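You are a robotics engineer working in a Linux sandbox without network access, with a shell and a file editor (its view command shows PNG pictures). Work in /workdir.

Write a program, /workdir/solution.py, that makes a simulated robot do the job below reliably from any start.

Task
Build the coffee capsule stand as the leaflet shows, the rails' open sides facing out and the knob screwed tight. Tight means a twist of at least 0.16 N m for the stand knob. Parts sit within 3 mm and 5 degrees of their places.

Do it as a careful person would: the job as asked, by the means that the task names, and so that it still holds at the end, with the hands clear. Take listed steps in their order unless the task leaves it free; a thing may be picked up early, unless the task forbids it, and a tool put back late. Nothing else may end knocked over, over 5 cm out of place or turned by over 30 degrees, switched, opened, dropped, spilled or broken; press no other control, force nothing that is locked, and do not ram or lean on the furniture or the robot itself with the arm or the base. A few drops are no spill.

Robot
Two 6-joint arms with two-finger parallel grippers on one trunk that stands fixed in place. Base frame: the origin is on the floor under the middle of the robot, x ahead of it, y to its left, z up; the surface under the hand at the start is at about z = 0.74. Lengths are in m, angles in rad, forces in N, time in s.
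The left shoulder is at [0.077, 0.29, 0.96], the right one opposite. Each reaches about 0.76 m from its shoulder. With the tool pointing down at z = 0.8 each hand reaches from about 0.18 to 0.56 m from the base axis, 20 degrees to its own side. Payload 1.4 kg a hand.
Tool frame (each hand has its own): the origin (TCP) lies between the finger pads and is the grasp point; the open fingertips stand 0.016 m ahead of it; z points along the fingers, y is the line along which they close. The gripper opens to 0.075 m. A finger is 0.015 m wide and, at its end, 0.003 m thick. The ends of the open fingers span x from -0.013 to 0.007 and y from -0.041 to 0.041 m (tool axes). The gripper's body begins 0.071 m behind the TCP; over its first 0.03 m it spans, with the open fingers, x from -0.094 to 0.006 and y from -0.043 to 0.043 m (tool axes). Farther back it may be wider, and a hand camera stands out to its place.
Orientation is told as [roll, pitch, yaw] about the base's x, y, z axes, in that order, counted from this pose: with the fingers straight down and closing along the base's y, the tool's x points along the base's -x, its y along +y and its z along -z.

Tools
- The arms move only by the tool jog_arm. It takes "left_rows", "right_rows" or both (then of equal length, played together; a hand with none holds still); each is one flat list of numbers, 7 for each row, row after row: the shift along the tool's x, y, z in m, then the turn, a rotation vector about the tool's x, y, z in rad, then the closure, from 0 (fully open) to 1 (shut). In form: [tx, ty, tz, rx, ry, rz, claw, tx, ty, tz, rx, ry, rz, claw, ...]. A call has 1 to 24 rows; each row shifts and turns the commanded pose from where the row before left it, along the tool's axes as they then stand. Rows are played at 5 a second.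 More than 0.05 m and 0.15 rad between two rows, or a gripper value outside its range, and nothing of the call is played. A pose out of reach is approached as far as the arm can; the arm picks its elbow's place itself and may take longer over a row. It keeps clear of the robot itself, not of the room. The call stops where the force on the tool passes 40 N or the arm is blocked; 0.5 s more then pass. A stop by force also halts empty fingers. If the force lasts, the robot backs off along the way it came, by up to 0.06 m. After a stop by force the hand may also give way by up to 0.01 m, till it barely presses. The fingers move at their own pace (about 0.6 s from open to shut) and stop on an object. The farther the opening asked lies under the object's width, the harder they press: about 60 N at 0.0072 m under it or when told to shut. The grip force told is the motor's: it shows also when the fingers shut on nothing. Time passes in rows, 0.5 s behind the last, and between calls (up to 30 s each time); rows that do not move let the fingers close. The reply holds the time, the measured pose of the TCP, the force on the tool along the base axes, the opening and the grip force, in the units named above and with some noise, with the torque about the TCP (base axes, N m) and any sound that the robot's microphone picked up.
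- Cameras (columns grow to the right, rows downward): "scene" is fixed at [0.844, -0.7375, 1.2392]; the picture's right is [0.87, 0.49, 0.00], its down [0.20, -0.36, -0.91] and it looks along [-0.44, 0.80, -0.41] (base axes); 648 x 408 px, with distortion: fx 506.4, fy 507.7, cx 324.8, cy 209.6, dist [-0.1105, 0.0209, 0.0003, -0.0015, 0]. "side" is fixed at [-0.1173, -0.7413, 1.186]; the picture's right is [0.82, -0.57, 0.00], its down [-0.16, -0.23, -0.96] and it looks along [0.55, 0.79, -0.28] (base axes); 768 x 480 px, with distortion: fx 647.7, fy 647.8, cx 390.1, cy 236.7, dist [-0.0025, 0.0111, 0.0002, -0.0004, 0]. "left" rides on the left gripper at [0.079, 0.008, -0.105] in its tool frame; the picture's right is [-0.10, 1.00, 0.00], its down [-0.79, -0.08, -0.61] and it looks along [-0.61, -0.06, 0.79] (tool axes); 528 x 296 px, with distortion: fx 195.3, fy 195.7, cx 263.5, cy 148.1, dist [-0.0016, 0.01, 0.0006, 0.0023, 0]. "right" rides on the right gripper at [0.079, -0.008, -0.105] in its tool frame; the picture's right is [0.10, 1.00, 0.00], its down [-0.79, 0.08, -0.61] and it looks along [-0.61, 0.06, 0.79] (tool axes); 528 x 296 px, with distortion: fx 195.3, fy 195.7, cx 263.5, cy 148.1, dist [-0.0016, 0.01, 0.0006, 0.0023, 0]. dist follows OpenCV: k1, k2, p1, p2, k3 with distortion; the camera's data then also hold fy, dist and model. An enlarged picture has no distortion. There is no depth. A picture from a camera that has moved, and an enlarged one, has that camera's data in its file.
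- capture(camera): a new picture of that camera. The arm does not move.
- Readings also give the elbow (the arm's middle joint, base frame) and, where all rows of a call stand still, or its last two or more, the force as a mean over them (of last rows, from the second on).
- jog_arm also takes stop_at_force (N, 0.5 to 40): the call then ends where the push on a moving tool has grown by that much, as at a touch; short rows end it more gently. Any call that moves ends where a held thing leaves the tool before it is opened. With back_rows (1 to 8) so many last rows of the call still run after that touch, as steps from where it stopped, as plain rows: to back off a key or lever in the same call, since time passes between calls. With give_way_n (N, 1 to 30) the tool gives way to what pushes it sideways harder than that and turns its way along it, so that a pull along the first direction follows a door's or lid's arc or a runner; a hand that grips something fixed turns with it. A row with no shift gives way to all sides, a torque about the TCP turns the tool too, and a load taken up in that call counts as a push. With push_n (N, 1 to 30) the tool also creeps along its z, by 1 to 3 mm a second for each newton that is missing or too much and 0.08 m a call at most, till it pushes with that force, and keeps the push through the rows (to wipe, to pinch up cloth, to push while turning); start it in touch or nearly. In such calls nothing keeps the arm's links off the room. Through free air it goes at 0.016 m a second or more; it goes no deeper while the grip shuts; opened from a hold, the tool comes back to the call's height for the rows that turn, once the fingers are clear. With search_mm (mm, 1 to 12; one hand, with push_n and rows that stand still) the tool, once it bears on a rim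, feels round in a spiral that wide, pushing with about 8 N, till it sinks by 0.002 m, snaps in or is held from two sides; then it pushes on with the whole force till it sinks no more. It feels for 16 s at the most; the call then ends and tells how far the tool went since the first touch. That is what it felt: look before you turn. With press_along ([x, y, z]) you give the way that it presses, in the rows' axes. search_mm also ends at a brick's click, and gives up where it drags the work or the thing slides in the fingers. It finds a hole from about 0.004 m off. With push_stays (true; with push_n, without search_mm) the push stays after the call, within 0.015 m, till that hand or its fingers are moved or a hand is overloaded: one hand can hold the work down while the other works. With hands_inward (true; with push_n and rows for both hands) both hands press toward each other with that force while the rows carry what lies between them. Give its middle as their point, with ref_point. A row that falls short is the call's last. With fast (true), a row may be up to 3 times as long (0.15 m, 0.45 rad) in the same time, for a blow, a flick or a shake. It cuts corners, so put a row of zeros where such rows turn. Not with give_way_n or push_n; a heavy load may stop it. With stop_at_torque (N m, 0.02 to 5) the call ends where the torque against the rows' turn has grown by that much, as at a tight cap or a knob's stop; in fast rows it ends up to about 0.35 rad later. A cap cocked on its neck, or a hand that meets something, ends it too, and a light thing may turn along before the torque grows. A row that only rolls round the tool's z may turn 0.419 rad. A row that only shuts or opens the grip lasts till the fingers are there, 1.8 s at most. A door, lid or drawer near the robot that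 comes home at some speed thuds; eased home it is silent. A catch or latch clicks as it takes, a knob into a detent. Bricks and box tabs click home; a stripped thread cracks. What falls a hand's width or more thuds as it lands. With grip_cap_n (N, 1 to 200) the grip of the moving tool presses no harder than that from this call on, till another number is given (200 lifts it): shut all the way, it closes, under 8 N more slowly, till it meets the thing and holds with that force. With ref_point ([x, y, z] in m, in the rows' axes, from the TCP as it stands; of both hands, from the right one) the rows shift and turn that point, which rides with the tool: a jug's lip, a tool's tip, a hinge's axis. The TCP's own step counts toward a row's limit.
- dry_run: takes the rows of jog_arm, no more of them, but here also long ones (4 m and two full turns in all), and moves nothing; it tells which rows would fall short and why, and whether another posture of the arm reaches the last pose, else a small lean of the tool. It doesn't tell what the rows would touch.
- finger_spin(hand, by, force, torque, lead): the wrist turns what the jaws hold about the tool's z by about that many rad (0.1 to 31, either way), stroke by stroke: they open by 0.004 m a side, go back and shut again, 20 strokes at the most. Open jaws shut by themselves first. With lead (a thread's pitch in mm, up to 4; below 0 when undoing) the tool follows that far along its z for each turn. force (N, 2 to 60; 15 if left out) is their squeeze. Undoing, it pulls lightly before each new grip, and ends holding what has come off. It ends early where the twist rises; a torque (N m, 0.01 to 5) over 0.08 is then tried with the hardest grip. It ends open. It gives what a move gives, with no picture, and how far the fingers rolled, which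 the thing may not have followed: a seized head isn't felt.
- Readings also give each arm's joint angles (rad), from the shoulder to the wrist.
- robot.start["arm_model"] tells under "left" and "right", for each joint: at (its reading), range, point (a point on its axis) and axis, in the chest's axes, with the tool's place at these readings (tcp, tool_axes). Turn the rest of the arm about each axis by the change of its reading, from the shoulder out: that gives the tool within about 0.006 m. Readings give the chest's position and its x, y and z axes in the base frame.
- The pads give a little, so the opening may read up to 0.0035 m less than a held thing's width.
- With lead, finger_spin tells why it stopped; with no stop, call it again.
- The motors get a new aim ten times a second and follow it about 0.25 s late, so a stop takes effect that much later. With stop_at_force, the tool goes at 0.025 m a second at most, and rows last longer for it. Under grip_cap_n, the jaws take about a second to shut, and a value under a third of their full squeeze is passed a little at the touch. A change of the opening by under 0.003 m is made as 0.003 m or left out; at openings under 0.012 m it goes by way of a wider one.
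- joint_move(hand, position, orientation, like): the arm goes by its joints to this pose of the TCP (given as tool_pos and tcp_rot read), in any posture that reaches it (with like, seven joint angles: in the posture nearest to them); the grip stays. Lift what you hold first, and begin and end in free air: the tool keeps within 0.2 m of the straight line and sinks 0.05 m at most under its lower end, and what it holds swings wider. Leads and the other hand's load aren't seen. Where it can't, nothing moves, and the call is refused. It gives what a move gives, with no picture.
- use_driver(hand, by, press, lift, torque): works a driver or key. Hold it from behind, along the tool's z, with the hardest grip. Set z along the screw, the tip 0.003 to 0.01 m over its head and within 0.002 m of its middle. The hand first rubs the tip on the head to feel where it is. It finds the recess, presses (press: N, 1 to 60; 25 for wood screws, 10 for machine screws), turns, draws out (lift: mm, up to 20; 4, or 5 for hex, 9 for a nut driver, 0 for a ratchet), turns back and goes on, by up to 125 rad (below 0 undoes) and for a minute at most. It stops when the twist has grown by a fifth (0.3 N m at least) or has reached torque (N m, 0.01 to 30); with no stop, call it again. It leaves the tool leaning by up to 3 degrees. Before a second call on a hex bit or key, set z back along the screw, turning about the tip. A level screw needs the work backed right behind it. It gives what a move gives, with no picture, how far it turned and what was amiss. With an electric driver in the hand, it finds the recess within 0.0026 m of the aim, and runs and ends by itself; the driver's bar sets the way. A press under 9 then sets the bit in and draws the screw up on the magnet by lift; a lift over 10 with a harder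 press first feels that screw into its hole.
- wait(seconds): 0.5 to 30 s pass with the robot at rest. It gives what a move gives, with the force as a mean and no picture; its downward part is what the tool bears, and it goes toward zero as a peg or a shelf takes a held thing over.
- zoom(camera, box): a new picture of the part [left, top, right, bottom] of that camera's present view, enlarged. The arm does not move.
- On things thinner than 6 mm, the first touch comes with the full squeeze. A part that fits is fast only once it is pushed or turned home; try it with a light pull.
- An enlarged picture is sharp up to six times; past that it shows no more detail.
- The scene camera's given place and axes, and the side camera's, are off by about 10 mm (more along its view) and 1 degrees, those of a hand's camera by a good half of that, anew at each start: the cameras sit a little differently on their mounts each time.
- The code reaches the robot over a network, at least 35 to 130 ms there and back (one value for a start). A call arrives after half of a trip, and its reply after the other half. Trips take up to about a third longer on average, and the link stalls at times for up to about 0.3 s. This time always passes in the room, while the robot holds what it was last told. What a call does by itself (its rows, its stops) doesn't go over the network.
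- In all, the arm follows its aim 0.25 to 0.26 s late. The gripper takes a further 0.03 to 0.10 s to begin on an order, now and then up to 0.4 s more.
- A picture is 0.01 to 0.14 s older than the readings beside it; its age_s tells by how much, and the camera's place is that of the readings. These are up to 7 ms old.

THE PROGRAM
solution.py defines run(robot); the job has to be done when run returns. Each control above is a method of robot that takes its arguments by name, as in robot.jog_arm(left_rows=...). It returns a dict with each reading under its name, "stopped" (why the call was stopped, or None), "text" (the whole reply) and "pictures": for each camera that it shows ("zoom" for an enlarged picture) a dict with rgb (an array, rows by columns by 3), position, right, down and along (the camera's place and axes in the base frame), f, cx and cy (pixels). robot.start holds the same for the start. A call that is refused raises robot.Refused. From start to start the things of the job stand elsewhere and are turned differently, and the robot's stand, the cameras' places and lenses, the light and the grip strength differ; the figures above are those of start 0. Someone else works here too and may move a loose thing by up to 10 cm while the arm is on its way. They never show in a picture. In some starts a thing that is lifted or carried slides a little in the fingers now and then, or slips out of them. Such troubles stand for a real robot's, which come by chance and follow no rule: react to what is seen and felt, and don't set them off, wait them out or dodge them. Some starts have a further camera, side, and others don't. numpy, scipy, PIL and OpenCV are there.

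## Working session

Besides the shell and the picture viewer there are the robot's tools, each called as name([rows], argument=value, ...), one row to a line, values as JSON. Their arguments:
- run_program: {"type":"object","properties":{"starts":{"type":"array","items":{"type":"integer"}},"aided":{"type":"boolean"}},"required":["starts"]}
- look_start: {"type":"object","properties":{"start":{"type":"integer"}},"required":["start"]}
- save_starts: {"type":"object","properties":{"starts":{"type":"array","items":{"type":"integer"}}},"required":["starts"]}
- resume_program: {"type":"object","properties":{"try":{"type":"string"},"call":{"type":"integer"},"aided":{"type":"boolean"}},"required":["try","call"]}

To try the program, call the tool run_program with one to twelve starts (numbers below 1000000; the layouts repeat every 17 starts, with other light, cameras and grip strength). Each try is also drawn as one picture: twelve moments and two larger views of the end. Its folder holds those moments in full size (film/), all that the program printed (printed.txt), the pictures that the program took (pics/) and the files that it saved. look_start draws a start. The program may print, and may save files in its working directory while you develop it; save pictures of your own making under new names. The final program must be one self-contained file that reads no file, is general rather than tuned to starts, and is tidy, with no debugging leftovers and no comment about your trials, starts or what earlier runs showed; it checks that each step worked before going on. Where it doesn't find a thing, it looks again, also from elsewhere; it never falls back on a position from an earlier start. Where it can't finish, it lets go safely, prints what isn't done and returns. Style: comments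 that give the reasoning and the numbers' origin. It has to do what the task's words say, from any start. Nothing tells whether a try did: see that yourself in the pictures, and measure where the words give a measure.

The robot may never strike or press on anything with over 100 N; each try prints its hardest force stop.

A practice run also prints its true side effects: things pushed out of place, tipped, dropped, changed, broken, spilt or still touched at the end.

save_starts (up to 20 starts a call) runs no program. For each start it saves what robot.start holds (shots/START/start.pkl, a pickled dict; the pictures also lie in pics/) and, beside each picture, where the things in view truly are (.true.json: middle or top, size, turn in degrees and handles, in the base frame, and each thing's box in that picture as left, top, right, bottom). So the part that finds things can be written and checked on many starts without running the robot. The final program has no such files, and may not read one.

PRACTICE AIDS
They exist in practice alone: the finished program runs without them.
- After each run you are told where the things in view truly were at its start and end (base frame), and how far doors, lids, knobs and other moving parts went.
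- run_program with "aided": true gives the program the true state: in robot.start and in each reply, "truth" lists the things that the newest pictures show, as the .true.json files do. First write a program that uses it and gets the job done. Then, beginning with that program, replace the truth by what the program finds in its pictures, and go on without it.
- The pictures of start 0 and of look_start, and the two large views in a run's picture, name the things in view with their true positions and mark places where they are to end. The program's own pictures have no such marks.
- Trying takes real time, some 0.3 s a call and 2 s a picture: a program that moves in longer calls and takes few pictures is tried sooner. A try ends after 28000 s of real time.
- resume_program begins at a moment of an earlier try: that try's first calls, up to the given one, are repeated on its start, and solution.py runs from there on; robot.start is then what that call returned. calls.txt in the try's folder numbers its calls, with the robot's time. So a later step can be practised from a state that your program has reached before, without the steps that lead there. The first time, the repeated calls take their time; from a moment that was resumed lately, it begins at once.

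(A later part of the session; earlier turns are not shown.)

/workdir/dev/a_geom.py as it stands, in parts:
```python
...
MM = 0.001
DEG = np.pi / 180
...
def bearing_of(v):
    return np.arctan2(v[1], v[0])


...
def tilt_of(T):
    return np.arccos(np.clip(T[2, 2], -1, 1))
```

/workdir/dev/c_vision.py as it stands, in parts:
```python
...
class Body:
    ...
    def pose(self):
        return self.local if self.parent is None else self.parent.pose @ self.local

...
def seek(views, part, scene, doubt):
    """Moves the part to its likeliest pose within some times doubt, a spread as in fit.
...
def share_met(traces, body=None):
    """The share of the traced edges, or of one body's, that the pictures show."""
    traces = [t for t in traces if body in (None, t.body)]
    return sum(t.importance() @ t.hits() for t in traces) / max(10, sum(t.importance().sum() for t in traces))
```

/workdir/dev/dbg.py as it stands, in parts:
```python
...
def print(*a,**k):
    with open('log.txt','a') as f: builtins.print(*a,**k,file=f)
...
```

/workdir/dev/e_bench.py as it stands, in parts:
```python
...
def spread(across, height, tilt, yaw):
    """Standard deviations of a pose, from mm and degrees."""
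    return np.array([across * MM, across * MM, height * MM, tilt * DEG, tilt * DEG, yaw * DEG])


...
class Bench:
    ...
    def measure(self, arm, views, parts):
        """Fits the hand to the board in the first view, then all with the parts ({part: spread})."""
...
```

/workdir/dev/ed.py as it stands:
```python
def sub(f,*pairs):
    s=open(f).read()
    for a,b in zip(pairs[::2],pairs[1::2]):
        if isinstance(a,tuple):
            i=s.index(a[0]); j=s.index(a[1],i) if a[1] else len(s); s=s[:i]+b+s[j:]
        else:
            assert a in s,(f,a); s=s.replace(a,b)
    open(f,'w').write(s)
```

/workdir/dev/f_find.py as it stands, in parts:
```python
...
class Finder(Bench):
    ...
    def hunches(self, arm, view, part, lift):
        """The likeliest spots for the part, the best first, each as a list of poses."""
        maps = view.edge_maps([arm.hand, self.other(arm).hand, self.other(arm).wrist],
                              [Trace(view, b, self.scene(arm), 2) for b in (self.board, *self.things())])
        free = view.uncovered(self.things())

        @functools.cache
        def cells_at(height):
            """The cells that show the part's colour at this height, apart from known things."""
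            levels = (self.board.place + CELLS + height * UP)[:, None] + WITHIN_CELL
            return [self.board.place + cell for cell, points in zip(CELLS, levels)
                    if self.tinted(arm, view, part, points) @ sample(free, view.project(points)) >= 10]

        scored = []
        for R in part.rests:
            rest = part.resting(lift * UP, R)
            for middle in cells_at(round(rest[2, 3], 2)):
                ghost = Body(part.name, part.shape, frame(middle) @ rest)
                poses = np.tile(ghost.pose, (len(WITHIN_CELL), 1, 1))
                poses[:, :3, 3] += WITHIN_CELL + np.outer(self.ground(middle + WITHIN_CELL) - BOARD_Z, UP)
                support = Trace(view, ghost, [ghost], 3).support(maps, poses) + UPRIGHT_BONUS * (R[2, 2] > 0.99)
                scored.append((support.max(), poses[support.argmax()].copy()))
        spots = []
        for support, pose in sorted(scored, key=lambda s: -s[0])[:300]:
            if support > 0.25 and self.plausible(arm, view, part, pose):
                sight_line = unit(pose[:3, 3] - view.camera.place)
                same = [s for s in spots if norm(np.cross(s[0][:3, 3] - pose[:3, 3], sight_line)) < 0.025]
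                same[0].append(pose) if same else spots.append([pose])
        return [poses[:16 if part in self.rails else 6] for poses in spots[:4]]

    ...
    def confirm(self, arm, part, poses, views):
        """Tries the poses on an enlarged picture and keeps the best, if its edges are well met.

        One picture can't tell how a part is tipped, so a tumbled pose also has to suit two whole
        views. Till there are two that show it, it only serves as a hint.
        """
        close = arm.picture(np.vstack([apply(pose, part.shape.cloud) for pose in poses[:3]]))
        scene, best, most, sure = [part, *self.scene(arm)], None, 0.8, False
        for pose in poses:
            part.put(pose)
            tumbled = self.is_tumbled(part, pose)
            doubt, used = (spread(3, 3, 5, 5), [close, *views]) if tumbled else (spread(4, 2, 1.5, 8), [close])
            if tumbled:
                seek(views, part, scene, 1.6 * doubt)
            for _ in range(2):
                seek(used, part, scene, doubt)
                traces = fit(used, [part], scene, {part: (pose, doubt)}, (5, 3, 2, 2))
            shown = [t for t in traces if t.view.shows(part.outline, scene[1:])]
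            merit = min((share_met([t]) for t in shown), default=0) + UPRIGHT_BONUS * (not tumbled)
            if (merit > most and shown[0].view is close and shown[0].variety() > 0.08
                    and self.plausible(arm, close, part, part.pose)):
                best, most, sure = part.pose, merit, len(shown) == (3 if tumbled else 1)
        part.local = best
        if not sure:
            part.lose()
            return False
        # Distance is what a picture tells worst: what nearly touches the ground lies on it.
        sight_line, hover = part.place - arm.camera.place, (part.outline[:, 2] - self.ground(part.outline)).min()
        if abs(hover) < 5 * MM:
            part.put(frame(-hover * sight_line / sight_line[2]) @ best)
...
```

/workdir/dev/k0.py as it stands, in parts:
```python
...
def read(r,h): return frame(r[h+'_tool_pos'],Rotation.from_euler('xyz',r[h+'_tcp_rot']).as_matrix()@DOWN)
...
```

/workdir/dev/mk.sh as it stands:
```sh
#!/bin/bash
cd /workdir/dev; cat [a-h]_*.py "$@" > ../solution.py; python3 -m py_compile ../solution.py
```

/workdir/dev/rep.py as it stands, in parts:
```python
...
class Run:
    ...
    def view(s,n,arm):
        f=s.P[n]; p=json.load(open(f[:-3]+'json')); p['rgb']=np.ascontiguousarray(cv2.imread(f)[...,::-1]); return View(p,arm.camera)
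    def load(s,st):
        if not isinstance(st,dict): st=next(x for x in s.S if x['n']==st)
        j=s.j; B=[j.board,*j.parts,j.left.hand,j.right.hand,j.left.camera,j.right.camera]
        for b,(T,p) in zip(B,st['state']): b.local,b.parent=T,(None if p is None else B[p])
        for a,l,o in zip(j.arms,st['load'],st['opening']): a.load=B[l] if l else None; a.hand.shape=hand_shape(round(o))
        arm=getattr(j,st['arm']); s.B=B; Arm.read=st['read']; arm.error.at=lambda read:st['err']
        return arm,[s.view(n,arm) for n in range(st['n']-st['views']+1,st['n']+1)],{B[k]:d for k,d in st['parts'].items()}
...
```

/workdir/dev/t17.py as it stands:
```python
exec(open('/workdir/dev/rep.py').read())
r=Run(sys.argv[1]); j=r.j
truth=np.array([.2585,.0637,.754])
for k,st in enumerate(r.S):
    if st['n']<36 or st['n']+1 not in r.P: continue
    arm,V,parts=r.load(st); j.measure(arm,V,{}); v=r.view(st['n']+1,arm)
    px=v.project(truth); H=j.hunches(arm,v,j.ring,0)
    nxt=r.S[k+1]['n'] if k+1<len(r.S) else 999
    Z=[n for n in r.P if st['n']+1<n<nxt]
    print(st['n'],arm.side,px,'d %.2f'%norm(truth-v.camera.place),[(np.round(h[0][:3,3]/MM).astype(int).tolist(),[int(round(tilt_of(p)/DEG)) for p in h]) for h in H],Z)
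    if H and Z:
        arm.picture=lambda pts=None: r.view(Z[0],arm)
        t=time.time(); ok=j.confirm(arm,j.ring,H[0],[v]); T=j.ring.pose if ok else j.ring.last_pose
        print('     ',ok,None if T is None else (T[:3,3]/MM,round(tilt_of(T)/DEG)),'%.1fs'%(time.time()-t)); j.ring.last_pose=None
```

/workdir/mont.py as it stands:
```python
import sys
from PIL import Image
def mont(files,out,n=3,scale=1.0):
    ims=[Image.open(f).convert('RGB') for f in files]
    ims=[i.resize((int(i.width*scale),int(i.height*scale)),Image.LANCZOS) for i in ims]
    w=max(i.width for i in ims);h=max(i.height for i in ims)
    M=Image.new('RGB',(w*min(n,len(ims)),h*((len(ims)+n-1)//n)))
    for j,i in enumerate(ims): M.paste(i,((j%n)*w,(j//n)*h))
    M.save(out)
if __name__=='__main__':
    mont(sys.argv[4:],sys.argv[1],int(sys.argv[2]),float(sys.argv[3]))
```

```bash
cd /workdir/dev && python3 - <<'E'
from ed import sub
sub('f_find.py','''        One picture can't tell how a part is tipped, so a tumbled pose also has to suit two whole
        views. Till there are two that show it, it only serves as a hint.
''','''        A rail's many parallel edges suit several poses in one picture, so a tumbled rail also has
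        to suit two whole views. Till there are two that show it, its pose only serves as a hint.
''','''            doubt, used = (spread(3, 3, 5, 5), [close, *views]) if tumbled else (spread(4, 2, 1.5, 8), [close])
            if tumbled:
                seek(views, part, scene, 1.6 * doubt)
''','''            doubt, used, needed = spread(4, 5, 12, 12) if tumbled else spread(4, 2, 1.5, 8), [close], 1
            if tumbled and part in self.rails:
                doubt, used, needed = spread(3, 3, 5, 5), [close, *views], 3
                seek(views, part, scene, 1.6 * doubt)
''','''len(shown) == (3 if tumbled else 1)''','''len(shown) == needed''')
E
cd .. && python3 dev/t17.py 028_start111 | grep -v "\[\] \[\]" | cut -c1-100
```

```text
42 left [308.    5.6] d 0.35 [([264, 62, 762], [40, 40, 20, 40, 0, 20])] [44]
      True (array([264.5,  63.3, 753.5]), 40) 0.5s
46 left [244.7  54.1] d 0.36 [([259, 65, 740], [0, 20, 20, 20, 20, 40])] [48]
      True (array([261.1,  64.6, 751.2]), 40) 0.5s
51 right [282.9  87.9] d 0.37 [([259, 67, 740], [0, 20, 40, 40, 20, 40])] [53]
      False None 0.5s
56 left [257.1  89.6] d 0.40 [([254, 55, 756], [90, 40, 90, 40, 90, 40])] [58]
      True (array([260.9,  62. , 750.3]), 40) 0.5s
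61 right [499.1  57.8] d 0.51 [([262, 65, 750], [40, 90, 20, 0, 40, 40])] [63]
      True (array([261.2,  62.6, 751.4]), 40) 0.5s
70 right [369.7  82.8] d 0.40 [([259, 62, 750], [40, 0, 20, 90, 90, 20])] [72]
      True (array([262.1,  63.7, 750.8]), 40) 0.5s
74 right [422.1 150.7] d 0.56 [([269, 37, 768], [90, 90, 40, 90, 90, 40])] [76]
      True (array([262.1,  62.9, 751.2]), 40) 0.5s
79 left [209.8  93.1] d 0.40 [([259, 62, 750], [40, 40, 0, 20, 20, 20])] [81]
      True (array([260.7,  65. , 750.9]), 40) 0.5s
```

```bash
cd /workdir && cat > dev/t18.py <<'E'
exec(open('/workdir/dev/rep.py').read())
r=Run('028_start111'); j=r.j
_f=fit
def fit(views,bodies,*a):
    tr=_f(views,bodies,*a)
    if len(bodies)==1: print('   ',bodies[0].place/MM,'tilt %.0f toward %.0f'%(tilt_of(bodies[0].pose)/DEG,bearing_of(bodies[0].pose[:3,2])/DEG),'%.2f'%share_met(tr))
    return tr
arm,V,parts=r.load(51); j.measure(arm,V,{}); v=r.view(52,arm); H=j.hunches(arm,v,j.ring,0)
for p in H[0]: print(p[:3,3]/MM,round(tilt_of(p)/DEG),round(bearing_of(p[:3,2])/DEG))
arm.picture=lambda pts=None: r.view(53,arm)
print(j.confirm(arm,j.ring,H[0],[v]))
E
python3 dev/t18.py
```

```text
[259.3  67.3 740. ] 0 0
[259.3  67.3 745.4] 20 -90
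[256.8  67.3 750.2] 40 -60
[261.8  67.3 750.2] 40 -120
[259.3  67.3 745.4] 20 -45
[259.3  67.3 750.2] 40 -90
    [257.6  67.5 737.6] tilt 1 toward -145 0.53
    [257.7  67.9 738.4] tilt 1 toward -162 0.59
    [260.4  70.3 735.5] tilt 17 toward -104 0.72
    [260.4  70.3 735.6] tilt 17 toward -106 0.72
    [256.1  65.4 754.1] tilt 39 toward -65 0.54
    [256.7  66.1 752.2] tilt 36 toward -75 0.52
    [260.   68.4 745.6] tilt 29 toward -113 0.66
    [261.2  71.2 739.4] tilt 29 toward -111 0.70
    [257.6  68.1 745.5] tilt 28 toward -71 0.50
    [257.   66.9 749.8] tilt 32 toward -73 0.51
    [259.3  65.8 750.4] tilt 29 toward -107 0.54
    [260.1  68.5 745.1] tilt 28 toward -112 0.62
False
```

```bash
cd /workdir/dev && python3 - <<'E'
from ed import sub
sub('f_find.py','poses[:16 if part in self.rails else 6] for','poses[:16] for')
E
cd .. && python3 dev/t17.py 028_start111 | grep -v "\[\] \[\]" | cut -c1-70; ./rng 027_start101 640 668 | cut -c1-150; ./rng 027_start102 340 384 | cut -c1-170
```

```text
42 left [308.    5.6] d 0.35 [([264, 62, 762], [40, 40, 20, 40, 0, 20,
      True (array([264.5,  63.3, 753.5]), 40) 1.1s
46 left [244.7  54.1] d 0.36 [([259, 65, 740], [0, 20, 20, 20, 20, 40,
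      True (array([261.2,  64.5, 750.7]), 40) 1.2s
51 right [282.9  87.9] d 0.37 [([259, 67, 740], [0, 20, 40, 40, 20, 40
      True (array([261.3,  63.8, 750.8]), 40) 1.3s
56 left [257.1  89.6] d 0.40 [([254, 55, 756], [90, 40, 90, 40, 90, 40
      True (array([260.9,  62.2, 750.7]), 40) 1.1s
61 right [499.1  57.8] d 0.51 [([262, 65, 750], [40, 90, 20, 0, 40, 40
      True (array([261.2,  62.6, 751.4]), 40) 1.3s
70 right [369.7  82.8] d 0.40 [([259, 62, 750], [40, 0, 20, 90, 90, 20
      True (array([262.1,  63.7, 750.8]), 40) 1.3s
74 right [422.1 150.7] d 0.56 [([269, 37, 768], [90, 90, 40, 90, 90, 4
      True (array([262.1,  62.8, 751.2]), 40) 1.2s
79 left [209.8  93.1] d 0.40 [([259, 62, 750], [40, 40, 0, 20, 20, 20,
      True (array([260.7,  64.9, 750.7]), 40) 1.3s
[641] twist_read 0.04 lead -0.0 h -25.7 at [-0.7 1.6 177.6] F [-3.1 -2.8 0. ] 
 [646] look r 0.6/0.0 rail:40 rail:50 cream:93(0.0/0.1) knob:86(1.0/0.4)
[650] twist_read 0.02 lead 0.3 h -26.0 at [-1.5 2.6 178.1] F [-2.3 -3.1 0.9] 
 [655] look r 1.9/0.2 board:64 rail:85 rail:50 rail:61 cream:63(0.2/1.8) knob:62(0.8/0.4)
 [655] look r 0.4/0.1 board:64 rail:85 rail:50 rail:61 cream:63(0.1/0.2) knob:62(0.2/0.3)
 [655] look r 0.2/0.0 board:64 rail:85 rail:50 rail:64 cream:64(0.1/0.1) knob:60(0.2/0.3)
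[655] TROUBLE the knob is not where it should be sight<sight_knob<screw<mount<advance<build
 [660] look r 0.5/0.0 foot:72(1.7/0.0) black:87(0.1/1.0) rail:30 rail:82 rail:78 cream:91(0.3/0.3) rail:40
[660] inspect stand 
 [662] try knob [512.9 -47.6 929.6] tilt 0.4 yaw -7 0.76 1
 [663] try knob [512.3 -48. 930. ] tilt 0.3 yaw 2 0.89 1
 [663] try knob [512.9 -47.6 929.5] tilt 0.9 yaw -4 0.72 1
 [664] try knob [508. -50.4 932.3] tilt 1.5 yaw 24 0.78 1
 [664] try knob [508.6 -50.1 932. ] tilt 1.4 yaw 27 0.76 1
[664] search knob [508.6 -50.1 932. ] tilt 1.4 yaw 27 
[664] sits knob True [-3.4 -1.9 -3.5 -0.3 1.4 30.4]
 [344] look r 0.8/0.2 foot:82(0.6/0.0) black:92(0.5/1.0) rail:87 rail:87 rail:72 rail:40
 [346] look r 0.2/0.0 foot:94(0.0/0.0) black:97(0.0/0.2) rail:94(0.3/1.2) rail:93(0.4/0.8) rail:94(0.4/1.7) rail:97(9.5/9.1)
[346] sits rail True [-0.2 0.2 -0.1 -0.1 0. -1.2]
[346] sits rail True [-0.4 -0. -0.2 -0.1 -0.1 -0.7]
[346] sits rail True [-0.1 0.4 -0.1 0. -0.1 -1.7]
[346] sits rail True [1. 9.4 -0. -9. 1.1 0.1]
[346] inspect rail [451.4 -41.3 845.5] tilt 9.1 yaw 83 
 [350] look l 1.0/0.2 foot:77(0.7/0.0) black:85(0.4/1.1) rail:73 rail:85 rail:86 rail:85
 [350] look l 0.1/0.0 foot:78(0.0/0.0) black:84(0.1/0.0) rail:74 rail:85 rail:86 rail:84
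 [350] look l 0.0/0.0 foot:78(0.0/0.0) black:84(0.0/0.0) rail:75 rail:85 rail:86 rail:85
[350] TROUBLE the black disc is not where it should be sight<sight_stand<inspect<stand_up<advance<build
[351] find_turn black disc [455.5 -11. 777.2] tilt 0.0 yaw 81 
 [353] look l 1.0/0.2 foot:81(0.7/0.0) black:90(0.4/0.5) rail:76 rail:84 rail:85 rail:76
 [355] look l 0.2/0.0 foot:74(0.3/0.0) black:98(0.0/1.1) rail:82(0.3/0.2) rail:87(0.3/1.4) rail:91(0.4/1.5) rail:90(1.0/0.5)
[355] sits rail True [0.2 -0.1 -0.2 0.1 0.1 -0.2]
[355] sits rail True [-0. -0.3 0. 0.2 0. -1.4]
[355] sits rail True [0.4 0. -0.1 0.1 0.1 -1.5]
[355] sits rail True [1.8 9.1 -0.5 -8.6 1.4 -0.1]
[355] inspect stand (5s)
 [359] look l 2.9/0.3 board:96 foot:91(0.1/0.0) rail:86 rail:77 rail:77 rail:82
 [363] look l 0.7/0.1 board:99 foot:98(0.4/0.0) rail:83 rail:91 rail:84 rail:84
 [378] look l 0.8/0.2 foot:81(0.1/0.0) black:91(0.1/0.6) rail:84 rail:82 rail:87 rail:44
 [380] look l 0.1/0.0 foot:81(0.2/0.0) black:98(0.0/0.8) rail:87(0.4/0.2) rail:89(0.3/1.4) rail:91(0.3/1.3) rail:89(9.2/8.8)
[380] sits rail True [0.4 -0.1 -0.1 0. 0.2 0. ]
[380] sits rail True [-0.2 -0.3 0. 0.1 -0.1 -1.4]
[380] sits rail True [0.2 0.2 0. -0. -0.1 -1.3]
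[380] sits rail True [-0.2 0.1 -0. 0. 0.1 -1.3]
[380] inspect stand 
[380] stand_up . (8s)
[380] plan cream disc left lean 40 z 21 from 1 to seat -52 
 [384] look l 0.5/0.2 cream:95(2.4/0.2)
```

```bash
cd /workdir && d=runs/027_start101/d; ls $d | tail -22 | tr '\n' ' '; python3 mont.py v/a.png 1 0.9 $d/0646.png $d/0655.png $d/0660.png $d/0664c78.png; ./rng 027_start103 150 284 | grep -v " try " | cut -c1-160
```

```text
0584.png 0595.png 0603.png 0612.png 0620.png 0628.png 0636.png 0646.png 0655.png 0660.png 0662c76.png 0663c72.png 0663c89.png 0664c76.png 0664c78.png 0669.png 0672.png 0675.png 0678.png 0694.png 0710.png 0749.png [152] grasp r lead [0.3 -0.9 -0.9] gap 51.9 off [-1. 0.4 -1.1 -0.2 -0.1 0.1] 
 [155] look r 1.2/0.2 *rail:91(15.8/0.6)
 [156] stopped in row 5 (right hand): the held thing left the tool; the commanded pose is now the measured one
[156] TROUBLE the right arm stopped: stopped in row 5 (right hand): the held thing left the tool; the commanded pose is now the measured one
 [161] look r 0.9/0.2 foot:84(0.1/0.0) black:97(0.5/9.5)
[161] inspect stand 
 [168] look r 0.9/0.2 board:100
[170] search rail [324.8 -84.3 756.1] tilt 90.0 yaw 29 (46s)
[170] plan rail NONE 
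[170] plan rail NONE 
 [174] look r 4.5/0.5 rail:96(3.4/1.3)
 [177] look r 1.0/0.1 rail:96(0.6/0.7)
[180] grasp r lead [0.1 -0.4 -1.7] gap 51.9 off [0.2 -0.2 0.1 -0.4 0.1 0.2] 
 [183] look r 0.1/0.0 board:95 *rail:99(0.4/0.2)
[183] landing [-150. 210. 67.7] tilt 1 in hand 55 
 [186] look r 2.0/0.5 *rail:98(5.3/3.6)
[186] in hand lean 52 pad [-7.7 -0.3 48.3] met 0.98
[192] lower 11.9 r lead [3.9 -0.1 -6.7] gap 51.9 
 [198] look r 2.6/0.7 *rail:90(3.0/3.0)
[198] in hand lean 38 pad [-9.5 -0.1 46.2] met 0.90
[198] swivel lean 38 pad [-9.5 -0.1 46.2] 
[198] TROUBLE no free holder can be reached into_holder<put_aside<make_reachable<mount<advance<build
 [201] look r 0.3/0.2 *rail:90(0.1/0.3)
[201] TROUBLE no free holder can be reached into_holder<put_aside<empty<recover<build
[201] landing [-120. 180. 28.2] tilt 68 in hand 38 
 [203] look r 3.6/0.5 board:100
[208] lower 1.2 r lead [0.4 1. 0.2] gap 51.9 
 [216] look r 0.4/0.1 foot:88(0.2/0.0) black:96(0.1/0.1)
[216] inspect stand 
 [224] look l 0.3/0.1 board:100
 [229] look r 1.1/0.1 board:100
[231] search rail [291.8 120.4 756.2] tilt 90.1 yaw 61 (60s)
[231] plan rail right lean 35 z 22 from 0 to slot 21 
 [234] look r 0.5/0.1 board:100
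 [239] look r 1.3/0.1 board:98 rail:96(1.3/0.6)
 [242] look r 1.8/0.1 rail:93(0.3/1.8)
[245] grasp r lead [2.2 1.4 -0.1] gap 51.9 off [-0.4 -0.5 -0. -0.2 0.1 0. ] 
 [248] look r 0.6/0.2 *rail:96(0.7/1.5)
 [251] look r 0.8/0.2 foot:67(0.3/0.0) black:100(0.0/0.1) *rail:95(0.6/0.6)
 [259] look r 0.6/0.1 foot:66(0.1/0.0) black:98(0.0/0.1) *rail:92(0.4/0.4)
[269] lower 1.4 r lead [-3.2 -1.5 -9.3] gap 51.9 
 [271] look r 1.9/0.2 foot:66(0.2/0.0) black:93(0.2/2.7) *rail:95(2.3/5.7)
[273] turn_carousel -31 r lead [0.6 -0.4 -0.4] gap 51.9 
 [280] look r 0.1/0.0 foot:83(0.2/0.0) black:95(0.5/1.1) rail:47
 [282] look r 0.2/0.1 foot:86(0.0/0.0) black:96(0.0/0.1) rail:87(5.7/7.0)
[282] sits rail True [-0. 0.5 -0.4 -0.5 -0.1 -0.6]
[282] inspect rail [367.3 -49.7 843.9] tilt 2.7 yaw -9 
[282] plan rail right lean 30 z 36 from 0 to slot 81 
```

View /workdir/v/a.png

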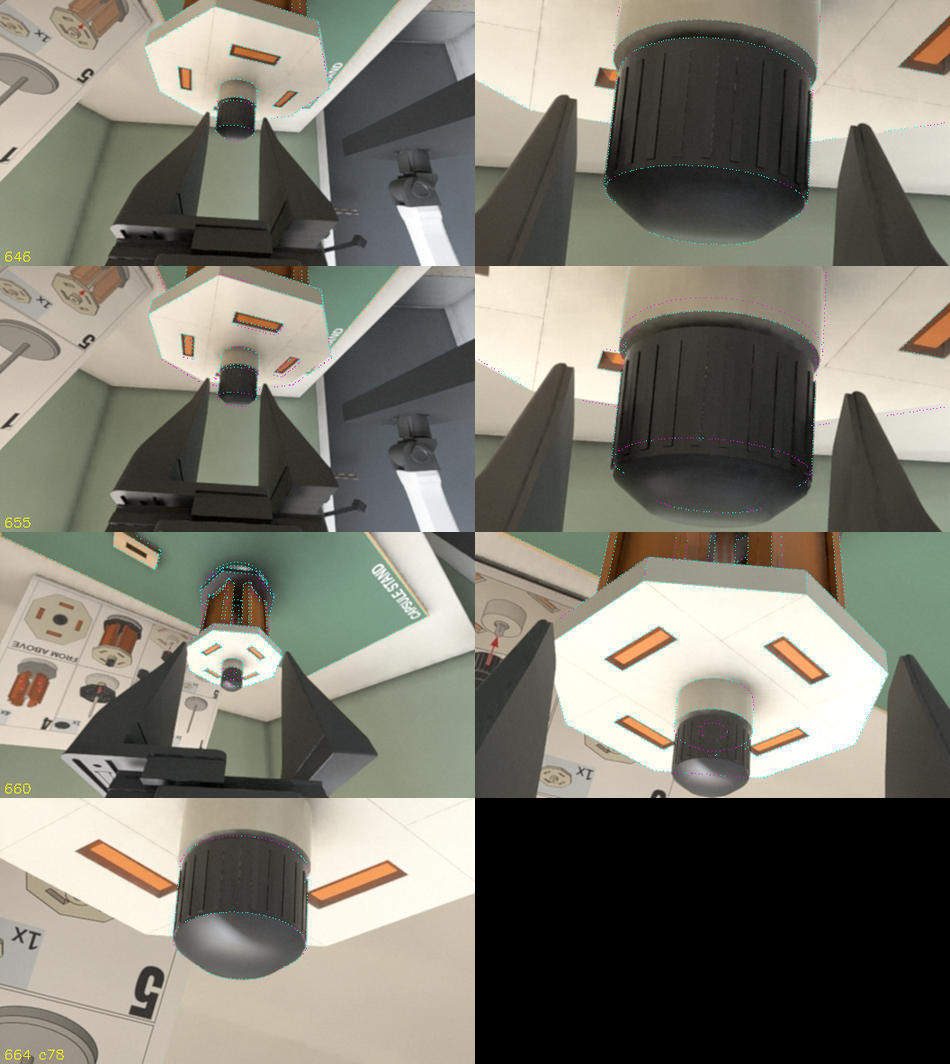

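```bash
cd /workdir/dev && ./mk.sh && cat > lint.py <<'E'
import ast,re,collections
src=open('/workdir/solution.py').read(); t=ast.parse(src)
names=collections.Counter(re.findall(r'[A-Za-z_]\w*',re.sub(r'#.*','',src)))
for n in ast.walk(t):
    if isinstance(n,(ast.FunctionDef,ast.ClassDef)) and names[n.name]<2: print('unused def',n.name)
    if isinstance(n,ast.Attribute) and isinstance(n.ctx,ast.Store) and names[n.attr]<2: print('unused attr',n.attr)
    if isinstance(n,ast.Name) and isinstance(n.ctx,ast.Store) and names[n.id]<2 and n.id!='_': print('unused name',n.id)
    if isinstance(n,ast.FunctionDef):
        L={x.id for x in ast.walk(n) if isinstance(x,ast.Name) and isinstance(x.ctx,ast.Load)}
        for x in ast.walk(n):
            if isinstance(x,ast.Name) and isinstance(x.ctx,ast.Store) and x.id not in L and x.id!='_': print('unused local',n.name,x.id)
        for a in n.args.args:
            if a.arg not in L and a.arg!='self': print('unused arg',n.name,a.arg)
    if isinstance(n,(ast.Import,ast.ImportFrom)):
        for a in n.names:
            if names[a.asname or a.name]<2: print('unused import',a.name)
print('lines',src.count('\n'),'long',[(i+1,len(l)) for i,l in enumerate(src.split('\n')) if len(l)>120])
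E
python3 lint.py; ./mk.sh dbg.py
```

```text
lines 2289 long [(1877, 121), (1912, 122)]
```

run_program(starts=[111,113,114,115,116,117,118,119,120,121,122,124])

```text
start 111: the program ran to its end; ended at 847 s after 705 calls; force stops 0; side effects: none; picture: runs/029_start111/film.png
truly, at the start (base frame, m): thrust bearing middle [0.265, 0.074, 0.754], turned 81.0 degrees; black stand disc middle [0.325, 0.32, 0.764], turned -174.0 degrees; capsule rail middle [0.478, -0.17, 0.821], turned -90.0 degrees; capsule rail middle [0.478, -0.27, 0.821], turned -90.0 degrees; capsule rail middle [0.378, -0.17, 0.821], turned -90.0 degrees; capsule rail middle [0.378, -0.27, 0.821], turned -90.0 degrees; cream stand disc middle [0.521, 0.278, 0.764], turned -156.0 degrees; stand knob middle [0.312, 0.007, 0.763], turned -42.0 degrees; green work board middle [0.43, 0.0, 0.752], turned -90.0 degrees; capsule stand foot middle [0.46, 0.0, 0.845], turned -90.0 degrees
truly, at the end (base frame, m): thrust bearing middle [0.46, 0.0, 0.772], turned 19.0 degrees; black stand disc middle [0.46, 0.001, 0.789], turned -99.0 degrees; capsule rail middle [0.467, 0.042, 0.845], turned 169.0 degrees; capsule rail middle [0.453, -0.04, 0.845], turned -9.0 degrees; capsule rail middle [0.501, -0.006, 0.845], turned 80.0 degrees; capsule rail middle [0.419, 0.008, 0.845], turned -101.0 degrees; cream stand disc middle [0.46, 0.001, 0.915], turned 171.0 degrees; stand knob middle [0.46, 0.0, 0.94], turned -4.0 degrees; letter box door of flat 8 middle [0.292, -0.596, 1.007], turned to 0.0 degrees (shut 0.0, open 88.0); letter flap of flat 8 middle [0.292, -0.596, 1.04], turned to -0.0 degrees (shut 0.0, open 80.0); letter box door of flat 6 middle [0.292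, -0.596, 1.132], turned to 0.0 degrees (shut 0.0, open 88.0); letter flap of flat 6 middle [0.292, -0.596, 1.165], turned to -0.0 degrees (shut 0.0, open 80.0); letter box lock of flat 7 middle [0.462, -0.61, 0.99], turned to 0.0 degrees (shut 0.0, open 90.0); letter box lock of flat 5 middle [0.462, -0.61, 1.115], turned to 0.0 degrees (shut 0.0, open 90.0); letter box door of flat 7 middle [0.562, -0.596, 1.007], turned to 0.0 degrees (shut 0.0, open 88.0); letter flap of flat 7 middle [0.562, -0.596, 1.04], turned to -0.0 degrees (shut 0.0, open 80.0)
truly, parts that move: letter box door of flat 8 turns from 0 (shut) to 88 (open) degrees: 0 at the start, 0 to 0 on the way, 0 at the end; letter flap of flat 8 turns from 0 (shut) to 80 (open) degrees: -0 at the start, -0 to -0 on the way, -0 at the end; letter box door of flat 6 turns from 0 (shut) to 88 (open) degrees: 0 at the start, 0 to 0 on the way, 0 at the end; letter flap of flat 6 turns from 0 (shut) to 80 (open) degrees: -0 at the start, -0 to -0 on the way, -0 at the end; letter box lock of flat 7 turns from 0 (shut) to 90 (open) degrees: 0 at the start, 0 to 0 on the way, 0 at the end; letter box lock of flat 5 turns from 0 (shut) to 90 (open) degrees: 0 at the start, 0 to 0 on the way, 0 at the end; letter box lock of flat 8 turns from 0 (shut) to 90 (open) degrees: 0 at the start, 0 to 0 on the way, 0 at the end; letter box lock of flat 6 turns from 0 (shut) to 90 (open) degrees: 0 at the start, 0 to 0 on the way, 0 at the end

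start 113: the program ran to its end; ended at 948 s after 797 calls; force stops 0; side effects: none; picture: runs/029_start113/film.png
truly, at the start (base frame, m): thrust bearing middle [0.336, 0.022, 0.756], turned -114.0 degrees; black stand disc middle [0.366, 0.359, 0.764], turned 165.0 degrees; capsule rail middle [0.528, -0.07, 0.821], turned -90.0 degrees; capsule rail middle [0.528, -0.17, 0.821], turned -90.0 degrees; capsule rail middle [0.428, -0.07, 0.821], turned -90.0 degrees; capsule rail middle [0.428, -0.17, 0.821], turned -90.0 degrees; cream stand disc middle [0.583, 0.29, 0.764], turned -153.0 degrees; stand knob middle [0.366, 0.115, 0.763], turned -45.0 degrees; green work board middle [0.48, 0.1, 0.752], turned -90.0 degrees; capsule stand foot middle [0.51, 0.1, 0.845], turned -90.0 degrees; letter box door of flat 8 middle [0.342, -0.496, 1.007], turned to 0.0 degrees (shut 0.0, open 88.0); letter flap of flat 8 middle [0.342, -0.496, 1.04], turned to -0.0 degrees (shut 0.0, open 80.0); letter box lock of flat 8 middle [0.242, -0.51, 0.99], turned to 0.0 degrees (shut 0.0, open 90.0)
truly, at the end (base frame, m): thrust bearing middle [0.511, 0.099, 0.772], turned -88.0 degrees; black stand disc middle [0.511, 0.099, 0.789], turned -3.0 degrees; capsule rail middle [0.513, 0.141, 0.845], turned 176.0 degrees; capsule rail middle [0.509, 0.058, 0.845], turned -3.0 degrees; capsule rail middle [0.552, 0.097, 0.845], turned 87.0 degrees; capsule rail middle [0.469, 0.101, 0.845], turned -94.0 degrees; cream stand disc middle [0.511, 0.099, 0.915], turned 177.0 degrees; stand knob middle [0.511, 0.099, 0.94], turned -50.0 degrees; letter box door of flat 8 middle [0.342, -0.496, 1.007], turned to 0.0 degrees (shut 0.0, open 88.0);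 letter flap of flat 8 middle [0.342, -0.496, 1.04], turned to -0.0 degrees (shut 0.0, open 80.0); letter box lock of flat 8 middle [0.242, -0.51, 0.99], turned to 0.0 degrees (shut 0.0, open 90.0); letter box door of flat 6 middle [0.342, -0.496, 1.132], turned to 0.0 degrees (shut 0.0, open 88.0); letter box lock of flat 6 middle [0.242, -0.51, 1.115], turned to 0.0 degrees (shut 0.0, open 90.0); letter flap of flat 6 middle [0.342, -0.496, 1.165], turned to -0.0 degrees (shut 0.0, open 80.0); letter box lock of flat 7 middle [0.512, -0.51, 0.99], turned to 0.0 degrees (shut 0.0, open 90.0); letter box lock of flat 5 middle [0.512, -0.51, 1.115], turned to 0.0 degrees (shut 0.0, open 90.0)
truly, parts that move: letter box door of flat 8 turns from 0 (shut) to 88 (open) degrees: 0 at the start, 0 to 0 on the way, 0 at the end; letter flap of flat 8 turns from 0 (shut) to 80 (open) degrees: -0 at the start, -0 to -0 on the way, -0 at the end; letter box lock of flat 8 turns from 0 (shut) to 90 (open) degrees: 0 at the start, 0 to 0 on the way, 0 at the end; letter box door of flat 6 turns from 0 (shut) to 88 (open) degrees: 0 at the start, 0 to 0 on the way, 0 at the end; letter box lock of flat 6 turns from 0 (shut) to 90 (open) degrees: 0 at the start, 0 to 0 on the way, 0 at the end; letter flap of flat 6 turns from 0 (shut) to 80 (open) degrees: -0 at the start, -0 to -0 on the way, -0 at the end; letter box lock of flat 7 turns from 0 (shut) to 90 (open) degrees: 0 at the start, 0 to 0 on the way, 0 at the end; letter box lock of flat 5 turns from 0 (shut) to 90 (open) degrees: 0 at the start, 0 to 0 on the way, 0 at the end

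start 114: the program ran to its end; ended at 834 s after 665 calls; force stops 0; side effects: none; picture: runs/029_start114/film.png
truly, at the start (base frame, m): thrust bearing middle [0.381, 0.146, 0.756], turned 109.0 degrees; black stand disc middle [0.339, 0.338, 0.764], turned -28.0 degrees; capsule rail middle [0.478, -0.17, 0.821], turned -90.0 degrees; capsule rail middle [0.478, -0.27, 0.821], turned -90.0 degrees; capsule rail middle [0.378, -0.17, 0.821], turned -90.0 degrees; capsule rail middle [0.378, -0.27, 0.821], turned -90.0 degrees; cream stand disc middle [0.555, 0.231, 0.764], turned -18.0 degrees; stand knob middle [0.318, -0.05, 0.763], turned -132.0 degrees; capsule stand foot middle [0.46, 0.0, 0.845], turned -90.0 degrees; green work board middle [0.43, 0.0, 0.752], turned -90.0 degrees
truly, at the end (base frame, m): thrust bearing middle [0.46, -0.001, 0.772], turned 101.0 degrees; black stand disc middle [0.46, 0.0, 0.789], turned -10.0 degrees; capsule rail middle [0.467, 0.041, 0.845], turned 168.0 degrees; capsule rail middle [0.454, -0.041, 0.845], turned -10.0 degrees; capsule rail middle [0.501, -0.007, 0.845], turned 80.0 degrees; capsule rail middle [0.419, 0.007, 0.845], turned -101.0 degrees; cream stand disc middle [0.461, 0.0, 0.915], turned -10.0 degrees; stand knob middle [0.461, 0.0, 0.94], turned -100.0 degrees; letter box door of flat 8 middle [0.292, -0.596, 1.007], turned to 0.0 degrees (shut 0.0, open 88.0); letter flap of flat 8 middle [0.292, -0.596, 1.04], turned to -0.0 degrees (shut 0.0, open 80.0); letter box door of flat 6 middle [0.292, -0.596, 1.132], turned to 0.0 degrees (shut 0.0, open 88.0); letter box lock of flat 7 middle [0.462, -0.61, 0.99], turned to 0.0 degrees (shut 0.0, open 90.0);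 letter box door of flat 7 middle [0.562, -0.596, 1.007], turned to 0.0 degrees (shut 0.0, open 88.0); letter flap of flat 7 middle [0.562, -0.596, 1.04], turned to -0.0 degrees (shut 0.0, open 80.0); letter box door of flat 5 middle [0.562, -0.596, 1.132], turned to 0.0 degrees (shut 0.0, open 88.0)
truly, parts that move: letter box door of flat 7 turns from 0 (shut) to 88 (open) degrees: 0 at the start, 0 to 0 on the way, 0 at the end; letter box door of flat 8 turns from 0 (shut) to 88 (open) degrees: 0 at the start, 0 to 0 on the way, 0 at the end; letter box lock of flat 7 turns from 0 (shut) to 90 (open) degrees: 0 at the start, 0 to 0 on the way, 0 at the end; letter flap of flat 8 turns from 0 (shut) to 80 (open) degrees: -0 at the start, -0 to -0 on the way, -0 at the end; letter box door of flat 6 turns from 0 (shut) to 88 (open) degrees: 0 at the start, 0 to 0 on the way, 0 at the end; letter box lock of flat 8 turns from 0 (shut) to 90 (open) degrees: 0 at the start, 0 to 0 on the way, 0 at the end; letter box lock of flat 5 turns from 0 (shut) to 90 (open) degrees: 0 at the start, 0 to 0 on the way, 0 at the end; letter box door of flat 5 turns from 0 (shut) to 88 (open) degrees: 0 at the start, 0 to 0 on the way, 0 at the end

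start 115: the program ran to its end; ended at 1002 s after 765 calls; force stops 0; side effects: none; picture: runs/029_start115/film.png
truly, at the start (base frame, m): thrust bearing middle [0.337, 0.142, 0.756], turned -14.0 degrees; black stand disc middle [0.38, 0.319, 0.764], turned 106.0 degrees; capsule rail middle [0.528, -0.07, 0.821], turned -90.0 degrees; capsule rail middle [0.528, -0.17, 0.821], turned -90.0 degrees; capsule rail middle [0.428, -0.07, 0.821], turned -90.0 degrees; capsule rail middle [0.428, -0.17, 0.821], turned -90.0 degrees; cream stand disc middle [0.572, 0.271, 0.764], turned -37.0 degrees; stand knob middle [0.373, 0.065, 0.763], turned -55.0 degrees; green work board middle [0.48, 0.1, 0.752], turned -90.0 degrees; capsule stand foot middle [0.51, 0.1, 0.845], turned -90.0 degrees; letter box door of flat 8 middle [0.342, -0.496, 1.007], turned to 0.0 degrees (shut 0.0, open 88.0); letter flap of flat 8 middle [0.342, -0.496, 1.04], turned to -0.0 degrees (shut 0.0, open 80.0); letter box lock of flat 8 middle [0.242, -0.51, 0.99], turned to 0.0 degrees (shut 0.0, open 90.0); letter box door of flat 6 middle [0.342, -0.496, 1.132], turned to 0.0 degrees (shut 0.0, open 88.0); letter box lock of flat 6 middle [0.242, -0.51, 1.115], turned to 0.0 degrees (shut 0.0, open 90.0); letter flap of flat 6 middle [0.342, -0.496, 1.165], turned to -0.0 degrees (shut 0.0, open 80.0)
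truly, at the end (base frame, m): thrust bearing middle [0.51, 0.1, 0.772], turned 11.0 degrees; black stand disc middle [0.51, 0.1, 0.789], turned -93.0 degrees; capsule rail middle [0.512, 0.142, 0.845], turned 177.0 degrees; capsule rail middle [0.508, 0.058, 0.845], turned -3.0 degrees; capsule rail middle [0.552, 0.098, 0.845], turned 87.0 degrees; capsule rail middle [0.468, 0.103, 0.845], turned -94.0 degrees; cream stand disc middle [0.51, 0.1, 0.915], turned -93.0 degrees; stand knob middle [0.51, 0.1, 0.94], turned -56.0 degrees; letter box door of flat 8 middle [0.342, -0.496, 1.007], turned to 0.0 degrees (shut 0.0, open 88.0); letter flap of flat 8 middle [0.342, -0.496, 1.04], turned to -0.0 degrees (shut 0.0, open 80.0); letter box lock of flat 8 middle [0.242, -0.51, 0.99], turned to 0.0 degrees (shut 0.0, open 90.0); letter box door of flat 6 middle [0.342, -0.496, 1.132], turned to 0.0 degrees (shut 0.0, open 88.0); letter box lock of flat 6 middle [0.242, -0.51, 1.115], turned to 0.0 degrees (shut 0.0, open 90.0); letter box lock of flat 7 middle [0.512, -0.51, 0.99], turned to 0.0 degrees (shut 0.0, open 90.0); letter box lock of flat 5 middle [0.512, -0.51, 1.115], turned to 0.0 degrees (shut 0.0, open 90.0); letter box door of flat 7 middle [0.612, -0.496, 1.007], turned to 0.0 degrees (shut 0.0, open 88.0)
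truly, parts that move: letter box door of flat 8 turns from 0 (shut) to 88 (open) degrees: 0 at the start, 0 to 0 on the way, 0 at the end; letter flap of flat 8 turns from 0 (shut) to 80 (open) degrees: -0 at the start, -0 to -0 on the way, -0 at the end; letter box lock of flat 8 turns from 0 (shut) to 90 (open) degrees: 0 at the start, 0 to 0 on the way, 0 at the end; letter box door of flat 6 turns from 0 (shut) to 88 (open) degrees: 0 at the start, 0 to 0 on the way, 0 at the end; letter box lock of flat 6 turns from 0 (shut) to 90 (open) degrees: 0 at the start, 0 to 0 on the way, 0 at the end; letter flap of flat 6 turns from 0 (shut) to 80 (open) degrees: -0 at the start, -0 to -0 on the way, -0 at the end; letter box lock of flat 7 turns from 0 (shut) to 90 (open) degrees: 0 at the start, 0 to 0 on the way, 0 at the end; letter box door of flat 7 turns from 0 (shut) to 88 (open) degrees: 0 at the start, 0 to 0 on the way, 0 at the end

start 116: the program ran to its end; ended at 806 s after 650 calls; force stops 0; side effects: none; picture: runs/029_start116/film.png
truly, at the start (base frame, m): thrust bearing middle [0.367, 0.091, 0.756], turned 12.0 degrees; black stand disc middle [0.313, 0.22, 0.764], turned 25.0 degrees; capsule rail middle [0.478, -0.22, 0.821], turned -90.0 degrees; capsule rail middle [0.478, -0.32, 0.821], turned -90.0 degrees; capsule rail middle [0.378, -0.22, 0.821], turned -90.0 degrees; capsule rail middle [0.378, -0.32, 0.821], turned -90.0 degrees; cream stand disc middle [0.573, 0.21, 0.764], turned 125.0 degrees; stand knob middle [0.336, 0.006, 0.763], turned -60.0 degrees; green work board middle [0.43, -0.05, 0.752], turned -90.0 degrees; capsule stand foot middle [0.46, -0.05, 0.845], turned -90.0 degrees
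truly, at the end (base frame, m): thrust bearing middle [0.461, -0.049, 0.772], turned -20.0 degrees; black stand disc middle [0.461, -0.049, 0.789], turned 168.0 degrees; capsule rail middle [0.47, -0.009, 0.845], turned 167.0 degrees; capsule rail middle [0.452, -0.09, 0.845], turned -12.0 degrees; capsule rail middle [0.502, -0.058, 0.845], turned 77.0 degrees; capsule rail middle [0.42, -0.04, 0.845], turned -103.0 degrees; cream stand disc middle [0.461, -0.05, 0.915], turned 78.0 degrees; stand knob middle [0.461, -0.05, 0.94], turned -88.0 degrees; letter box door of flat 8 middle [0.292, -0.646, 1.007], turned to 0.0 degrees (shut 0.0, open 88.0); letter box door of flat 6 middle [0.292, -0.646, 1.132], turned to 0.0 degrees (shut 0.0, open 88.0); letter box lock of flat 7 middle [0.462, -0.66, 0.99], turned to 0.0 degrees (shut 0.0, open 90.0); letter box lock of flat 5 middle [0.462, -0.66, 1.115], turned to 0.0 degrees (shut 0.0, open 90.0); letter box door of flat 7 middle [0.562, -0.646, 1.007], turned to 0.0 degrees (shut 0.0, open 88.0); letter flap of flat 7 middle [0.562, -0.646, 1.04], turned to -0.0 degrees (shut 0.0, open 80.0); letter box door of flat 5 middle [0.562, -0.646, 1.132], turned to 0.0 degrees (shut 0.0, open 88.0); letter flap of flat 5 middle [0.562, -0.646, 1.165], turned to -0.0 degrees (shut 0.0, open 80.0)
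truly, parts that move: letter box door of flat 8 turns from 0 (shut) to 88 (open) degrees: 0 at the start, 0 to 0 on the way, 0 at the end; letter box door of flat 6 turns from 0 (shut) to 88 (open) degrees: 0 at the start, 0 to 0 on the way, 0 at the end; letter box lock of flat 7 turns from 0 (shut) to 90 (open) degrees: 0 at the start, 0 to 0 on the way, 0 at the end; letter flap of flat 8 turns from 0 (shut) to 80 (open) degrees: -0 at the start, -0 to -0 on the way, -0 at the end; letter box lock of flat 8 turns from 0 (shut) to 90 (open) degrees: 0 at the start, 0 to 0 on the way, 0 at the end; letter box lock of flat 5 turns from 0 (shut) to 90 (open) degrees: 0 at the start, 0 to 0 on the way, 0 at the end; letter box door of flat 7 turns from 0 (shut) to 88 (open) degrees: 0 at the start, 0 to 0 on the way, 0 at the end; letter flap of flat 7 turns from 0 (shut) to 80 (open) degrees: -0 at the start, -0 to -0 on the way, -0 at the end

start 117: the program ran to its end; ended at 797 s after 670 calls; force stops 0; side effects: none; picture: runs/029_start117/film.png
truly, at the start (base frame, m): thrust bearing middle [0.377, 0.15, 0.756], turned 86.0 degrees; black stand disc middle [0.346, 0.319, 0.764], turned -76.0 degrees; capsule rail middle [0.478, -0.17, 0.821], turned -90.0 degrees; capsule rail middle [0.478, -0.27, 0.821], turned -90.0 degrees; capsule rail middle [0.378, -0.17, 0.821], turned -90.0 degrees; capsule rail middle [0.378, -0.27, 0.821], turned -90.0 degrees; cream stand disc middle [0.578, 0.16, 0.764], turned -105.0 degrees; stand knob middle [0.356, 0.035, 0.763], turned 113.0 degrees; letter box door of flat 8 middle [0.292, -0.596, 1.007], turned to 0.0 degrees (shut 0.0, open 88.0); letter flap of flat 8 middle [0.292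, -0.596, 1.04], turned to -0.0 degrees (shut 0.0, open 80.0); letter box lock of flat 8 middle [0.192, -0.61, 0.99], turned to 0.0 degrees (shut 0.0, open 90.0); letter box door of flat 6 middle [0.292, -0.596, 1.132], turned to 0.0 degrees (shut 0.0, open 88.0); letter box lock of flat 6 middle [0.192, -0.61, 1.115], turned to 0.0 degrees (shut 0.0, open 90.0); letter flap of flat 6 middle [0.292, -0.596, 1.165], turned to -0.0 degrees (shut 0.0, open 80.0); capsule stand foot middle [0.46, 0.0, 0.845], turned -90.0 degrees; green work board middle [0.43, 0.0, 0.752], turned -90.0 degrees
truly, at the end (base frame, m): thrust bearing middle [0.46, 0.0, 0.772], turned 88.0 degrees; black stand disc middle [0.46, 0.0, 0.789], turned -7.0 degrees; capsule rail middle [0.465, 0.042, 0.845], turned 173.0 degrees; capsule rail middle [0.455, -0.041, 0.845], turned -7.0 degrees; capsule rail middle [0.501, -0.005, 0.845], turned 82.0 degrees; capsule rail middle [0.419, 0.006, 0.845], turned -99.0 degrees; cream stand disc middle [0.46, 0.0, 0.915], turned -97.0 degrees; stand knob middle [0.46, 0.0, 0.94], turned 111.0 degrees; letter box door of flat 8 middle [0.292, -0.596, 1.007], turned to 0.0 degrees (shut 0.0, open 88.0); letter flap of flat 8 middle [0.292, -0.596, 1.04], turned to -0.0 degrees (shut 0.0, open 80.0); letter box lock of flat 8 middle [0.192, -0.61, 0.99], turned to 0.0 degrees (shut 0.0, open 90.0); letter box door of flat 6 middle [0.292, -0.596, 1.132], turned to 0.0 degrees (shut 0.0, open 88.0); letter flap of flat 6 middle [0.292, -0.596, 1.165], turned to -0.0 degrees (shut 0.0, open 80.0); letter box lock of flat 7 middle [0.462, -0.61, 0.99], turned to 0.0 degrees (shut 0.0, open 90.0); letter box lock of flat 6 middle [0.192, -0.61, 1.115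], turned to 0.0 degrees (shut 0.0, open 90.0); letter box lock of flat 5 middle [0.462, -0.61, 1.115], turned to 0.0 degrees (shut 0.0, open 90.0)
truly, parts that move: letter box door of flat 8 turns from 0 (shut) to 88 (open) degrees: 0 at the start, 0 to 0 on the way, 0 at the end; letter flap of flat 8 turns from 0 (shut) to 80 (open) degrees: -0 at the start, -0 to -0 on the way, -0 at the end; letter box lock of flat 8 turns from 0 (shut) to 90 (open) degrees: 0 at the start, 0 to 0 on the way, 0 at the end; letter box door of flat 6 turns from 0 (shut) to 88 (open) degrees: 0 at the start, 0 to 0 on the way, 0 at the end; letter box lock of flat 6 turns from 0 (shut) to 90 (open) degrees: 0 at the start, 0 to 0 on the way, 0 at the end; letter flap of flat 6 turns from 0 (shut) to 80 (open) degrees: -0 at the start, -0 to -0 on the way, -0 at the end; letter box door of flat 7 turns from 0 (shut) to 88 (open) degrees: 0 at the start, 0 to 0 on the way, 0 at the end; letter flap of flat 7 turns from 0 (shut) to 80 (open) degrees: -0 at the start, -0 to -0 on the way, -0 at the end

start 118: the program ran to its end; ended at 898 s after 725 calls; force stops 0; side effects: none; picture: runs/029_start118/film.png
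truly, at the start (base frame, m): thrust bearing middle [0.483, -0.167, 0.756], turned 165.0 degrees; black stand disc middle [0.347, 0.203, 0.764], turned 88.0 degrees; capsule rail middle [0.528, -0.22, 0.821], turned -90.0 degrees; capsule rail middle [0.528, -0.32, 0.821], turned -90.0 degrees; capsule rail middle [0.428, -0.22, 0.821], turned -90.0 degrees; capsule rail middle [0.428, -0.32, 0.821], turned -90.0 degrees; cream stand disc middle [0.348, 0.031, 0.764], turned 8.0 degrees; stand knob middle [0.399, -0.127, 0.763], turned -141.0 degrees; green work board middle [0.48, -0.05, 0.752], turned -90.0 degrees; capsule stand foot middle [0.51, -0.05, 0.845], turned -90.0 degrees; letter box door of flat 8 middle [0.342, -0.646, 1.007], turned to 0.0 degrees (shut 0.0, open 88.0); letter flap of flat 8 middle [0.342, -0.646, 1.04], turned to -0.0 degrees (shut 0.0, open 80.0); letter box lock of flat 8 middle [0.242, -0.66, 0.99], turned to 0.0 degrees (shut 0.0, open 90.0); letter box door of flat 6 middle [0.342, -0.646, 1.132], turned to 0.0 degrees (shut 0.0, open 88.0); letter box lock of flat 6 middle [0.242, -0.66, 1.115], turned to 0.0 degrees (shut 0.0, open 90.0); letter flap of flat 6 middle [0.342, -0.646, 1.165], turned to -0.0 degrees (shut 0.0, open 80.0)
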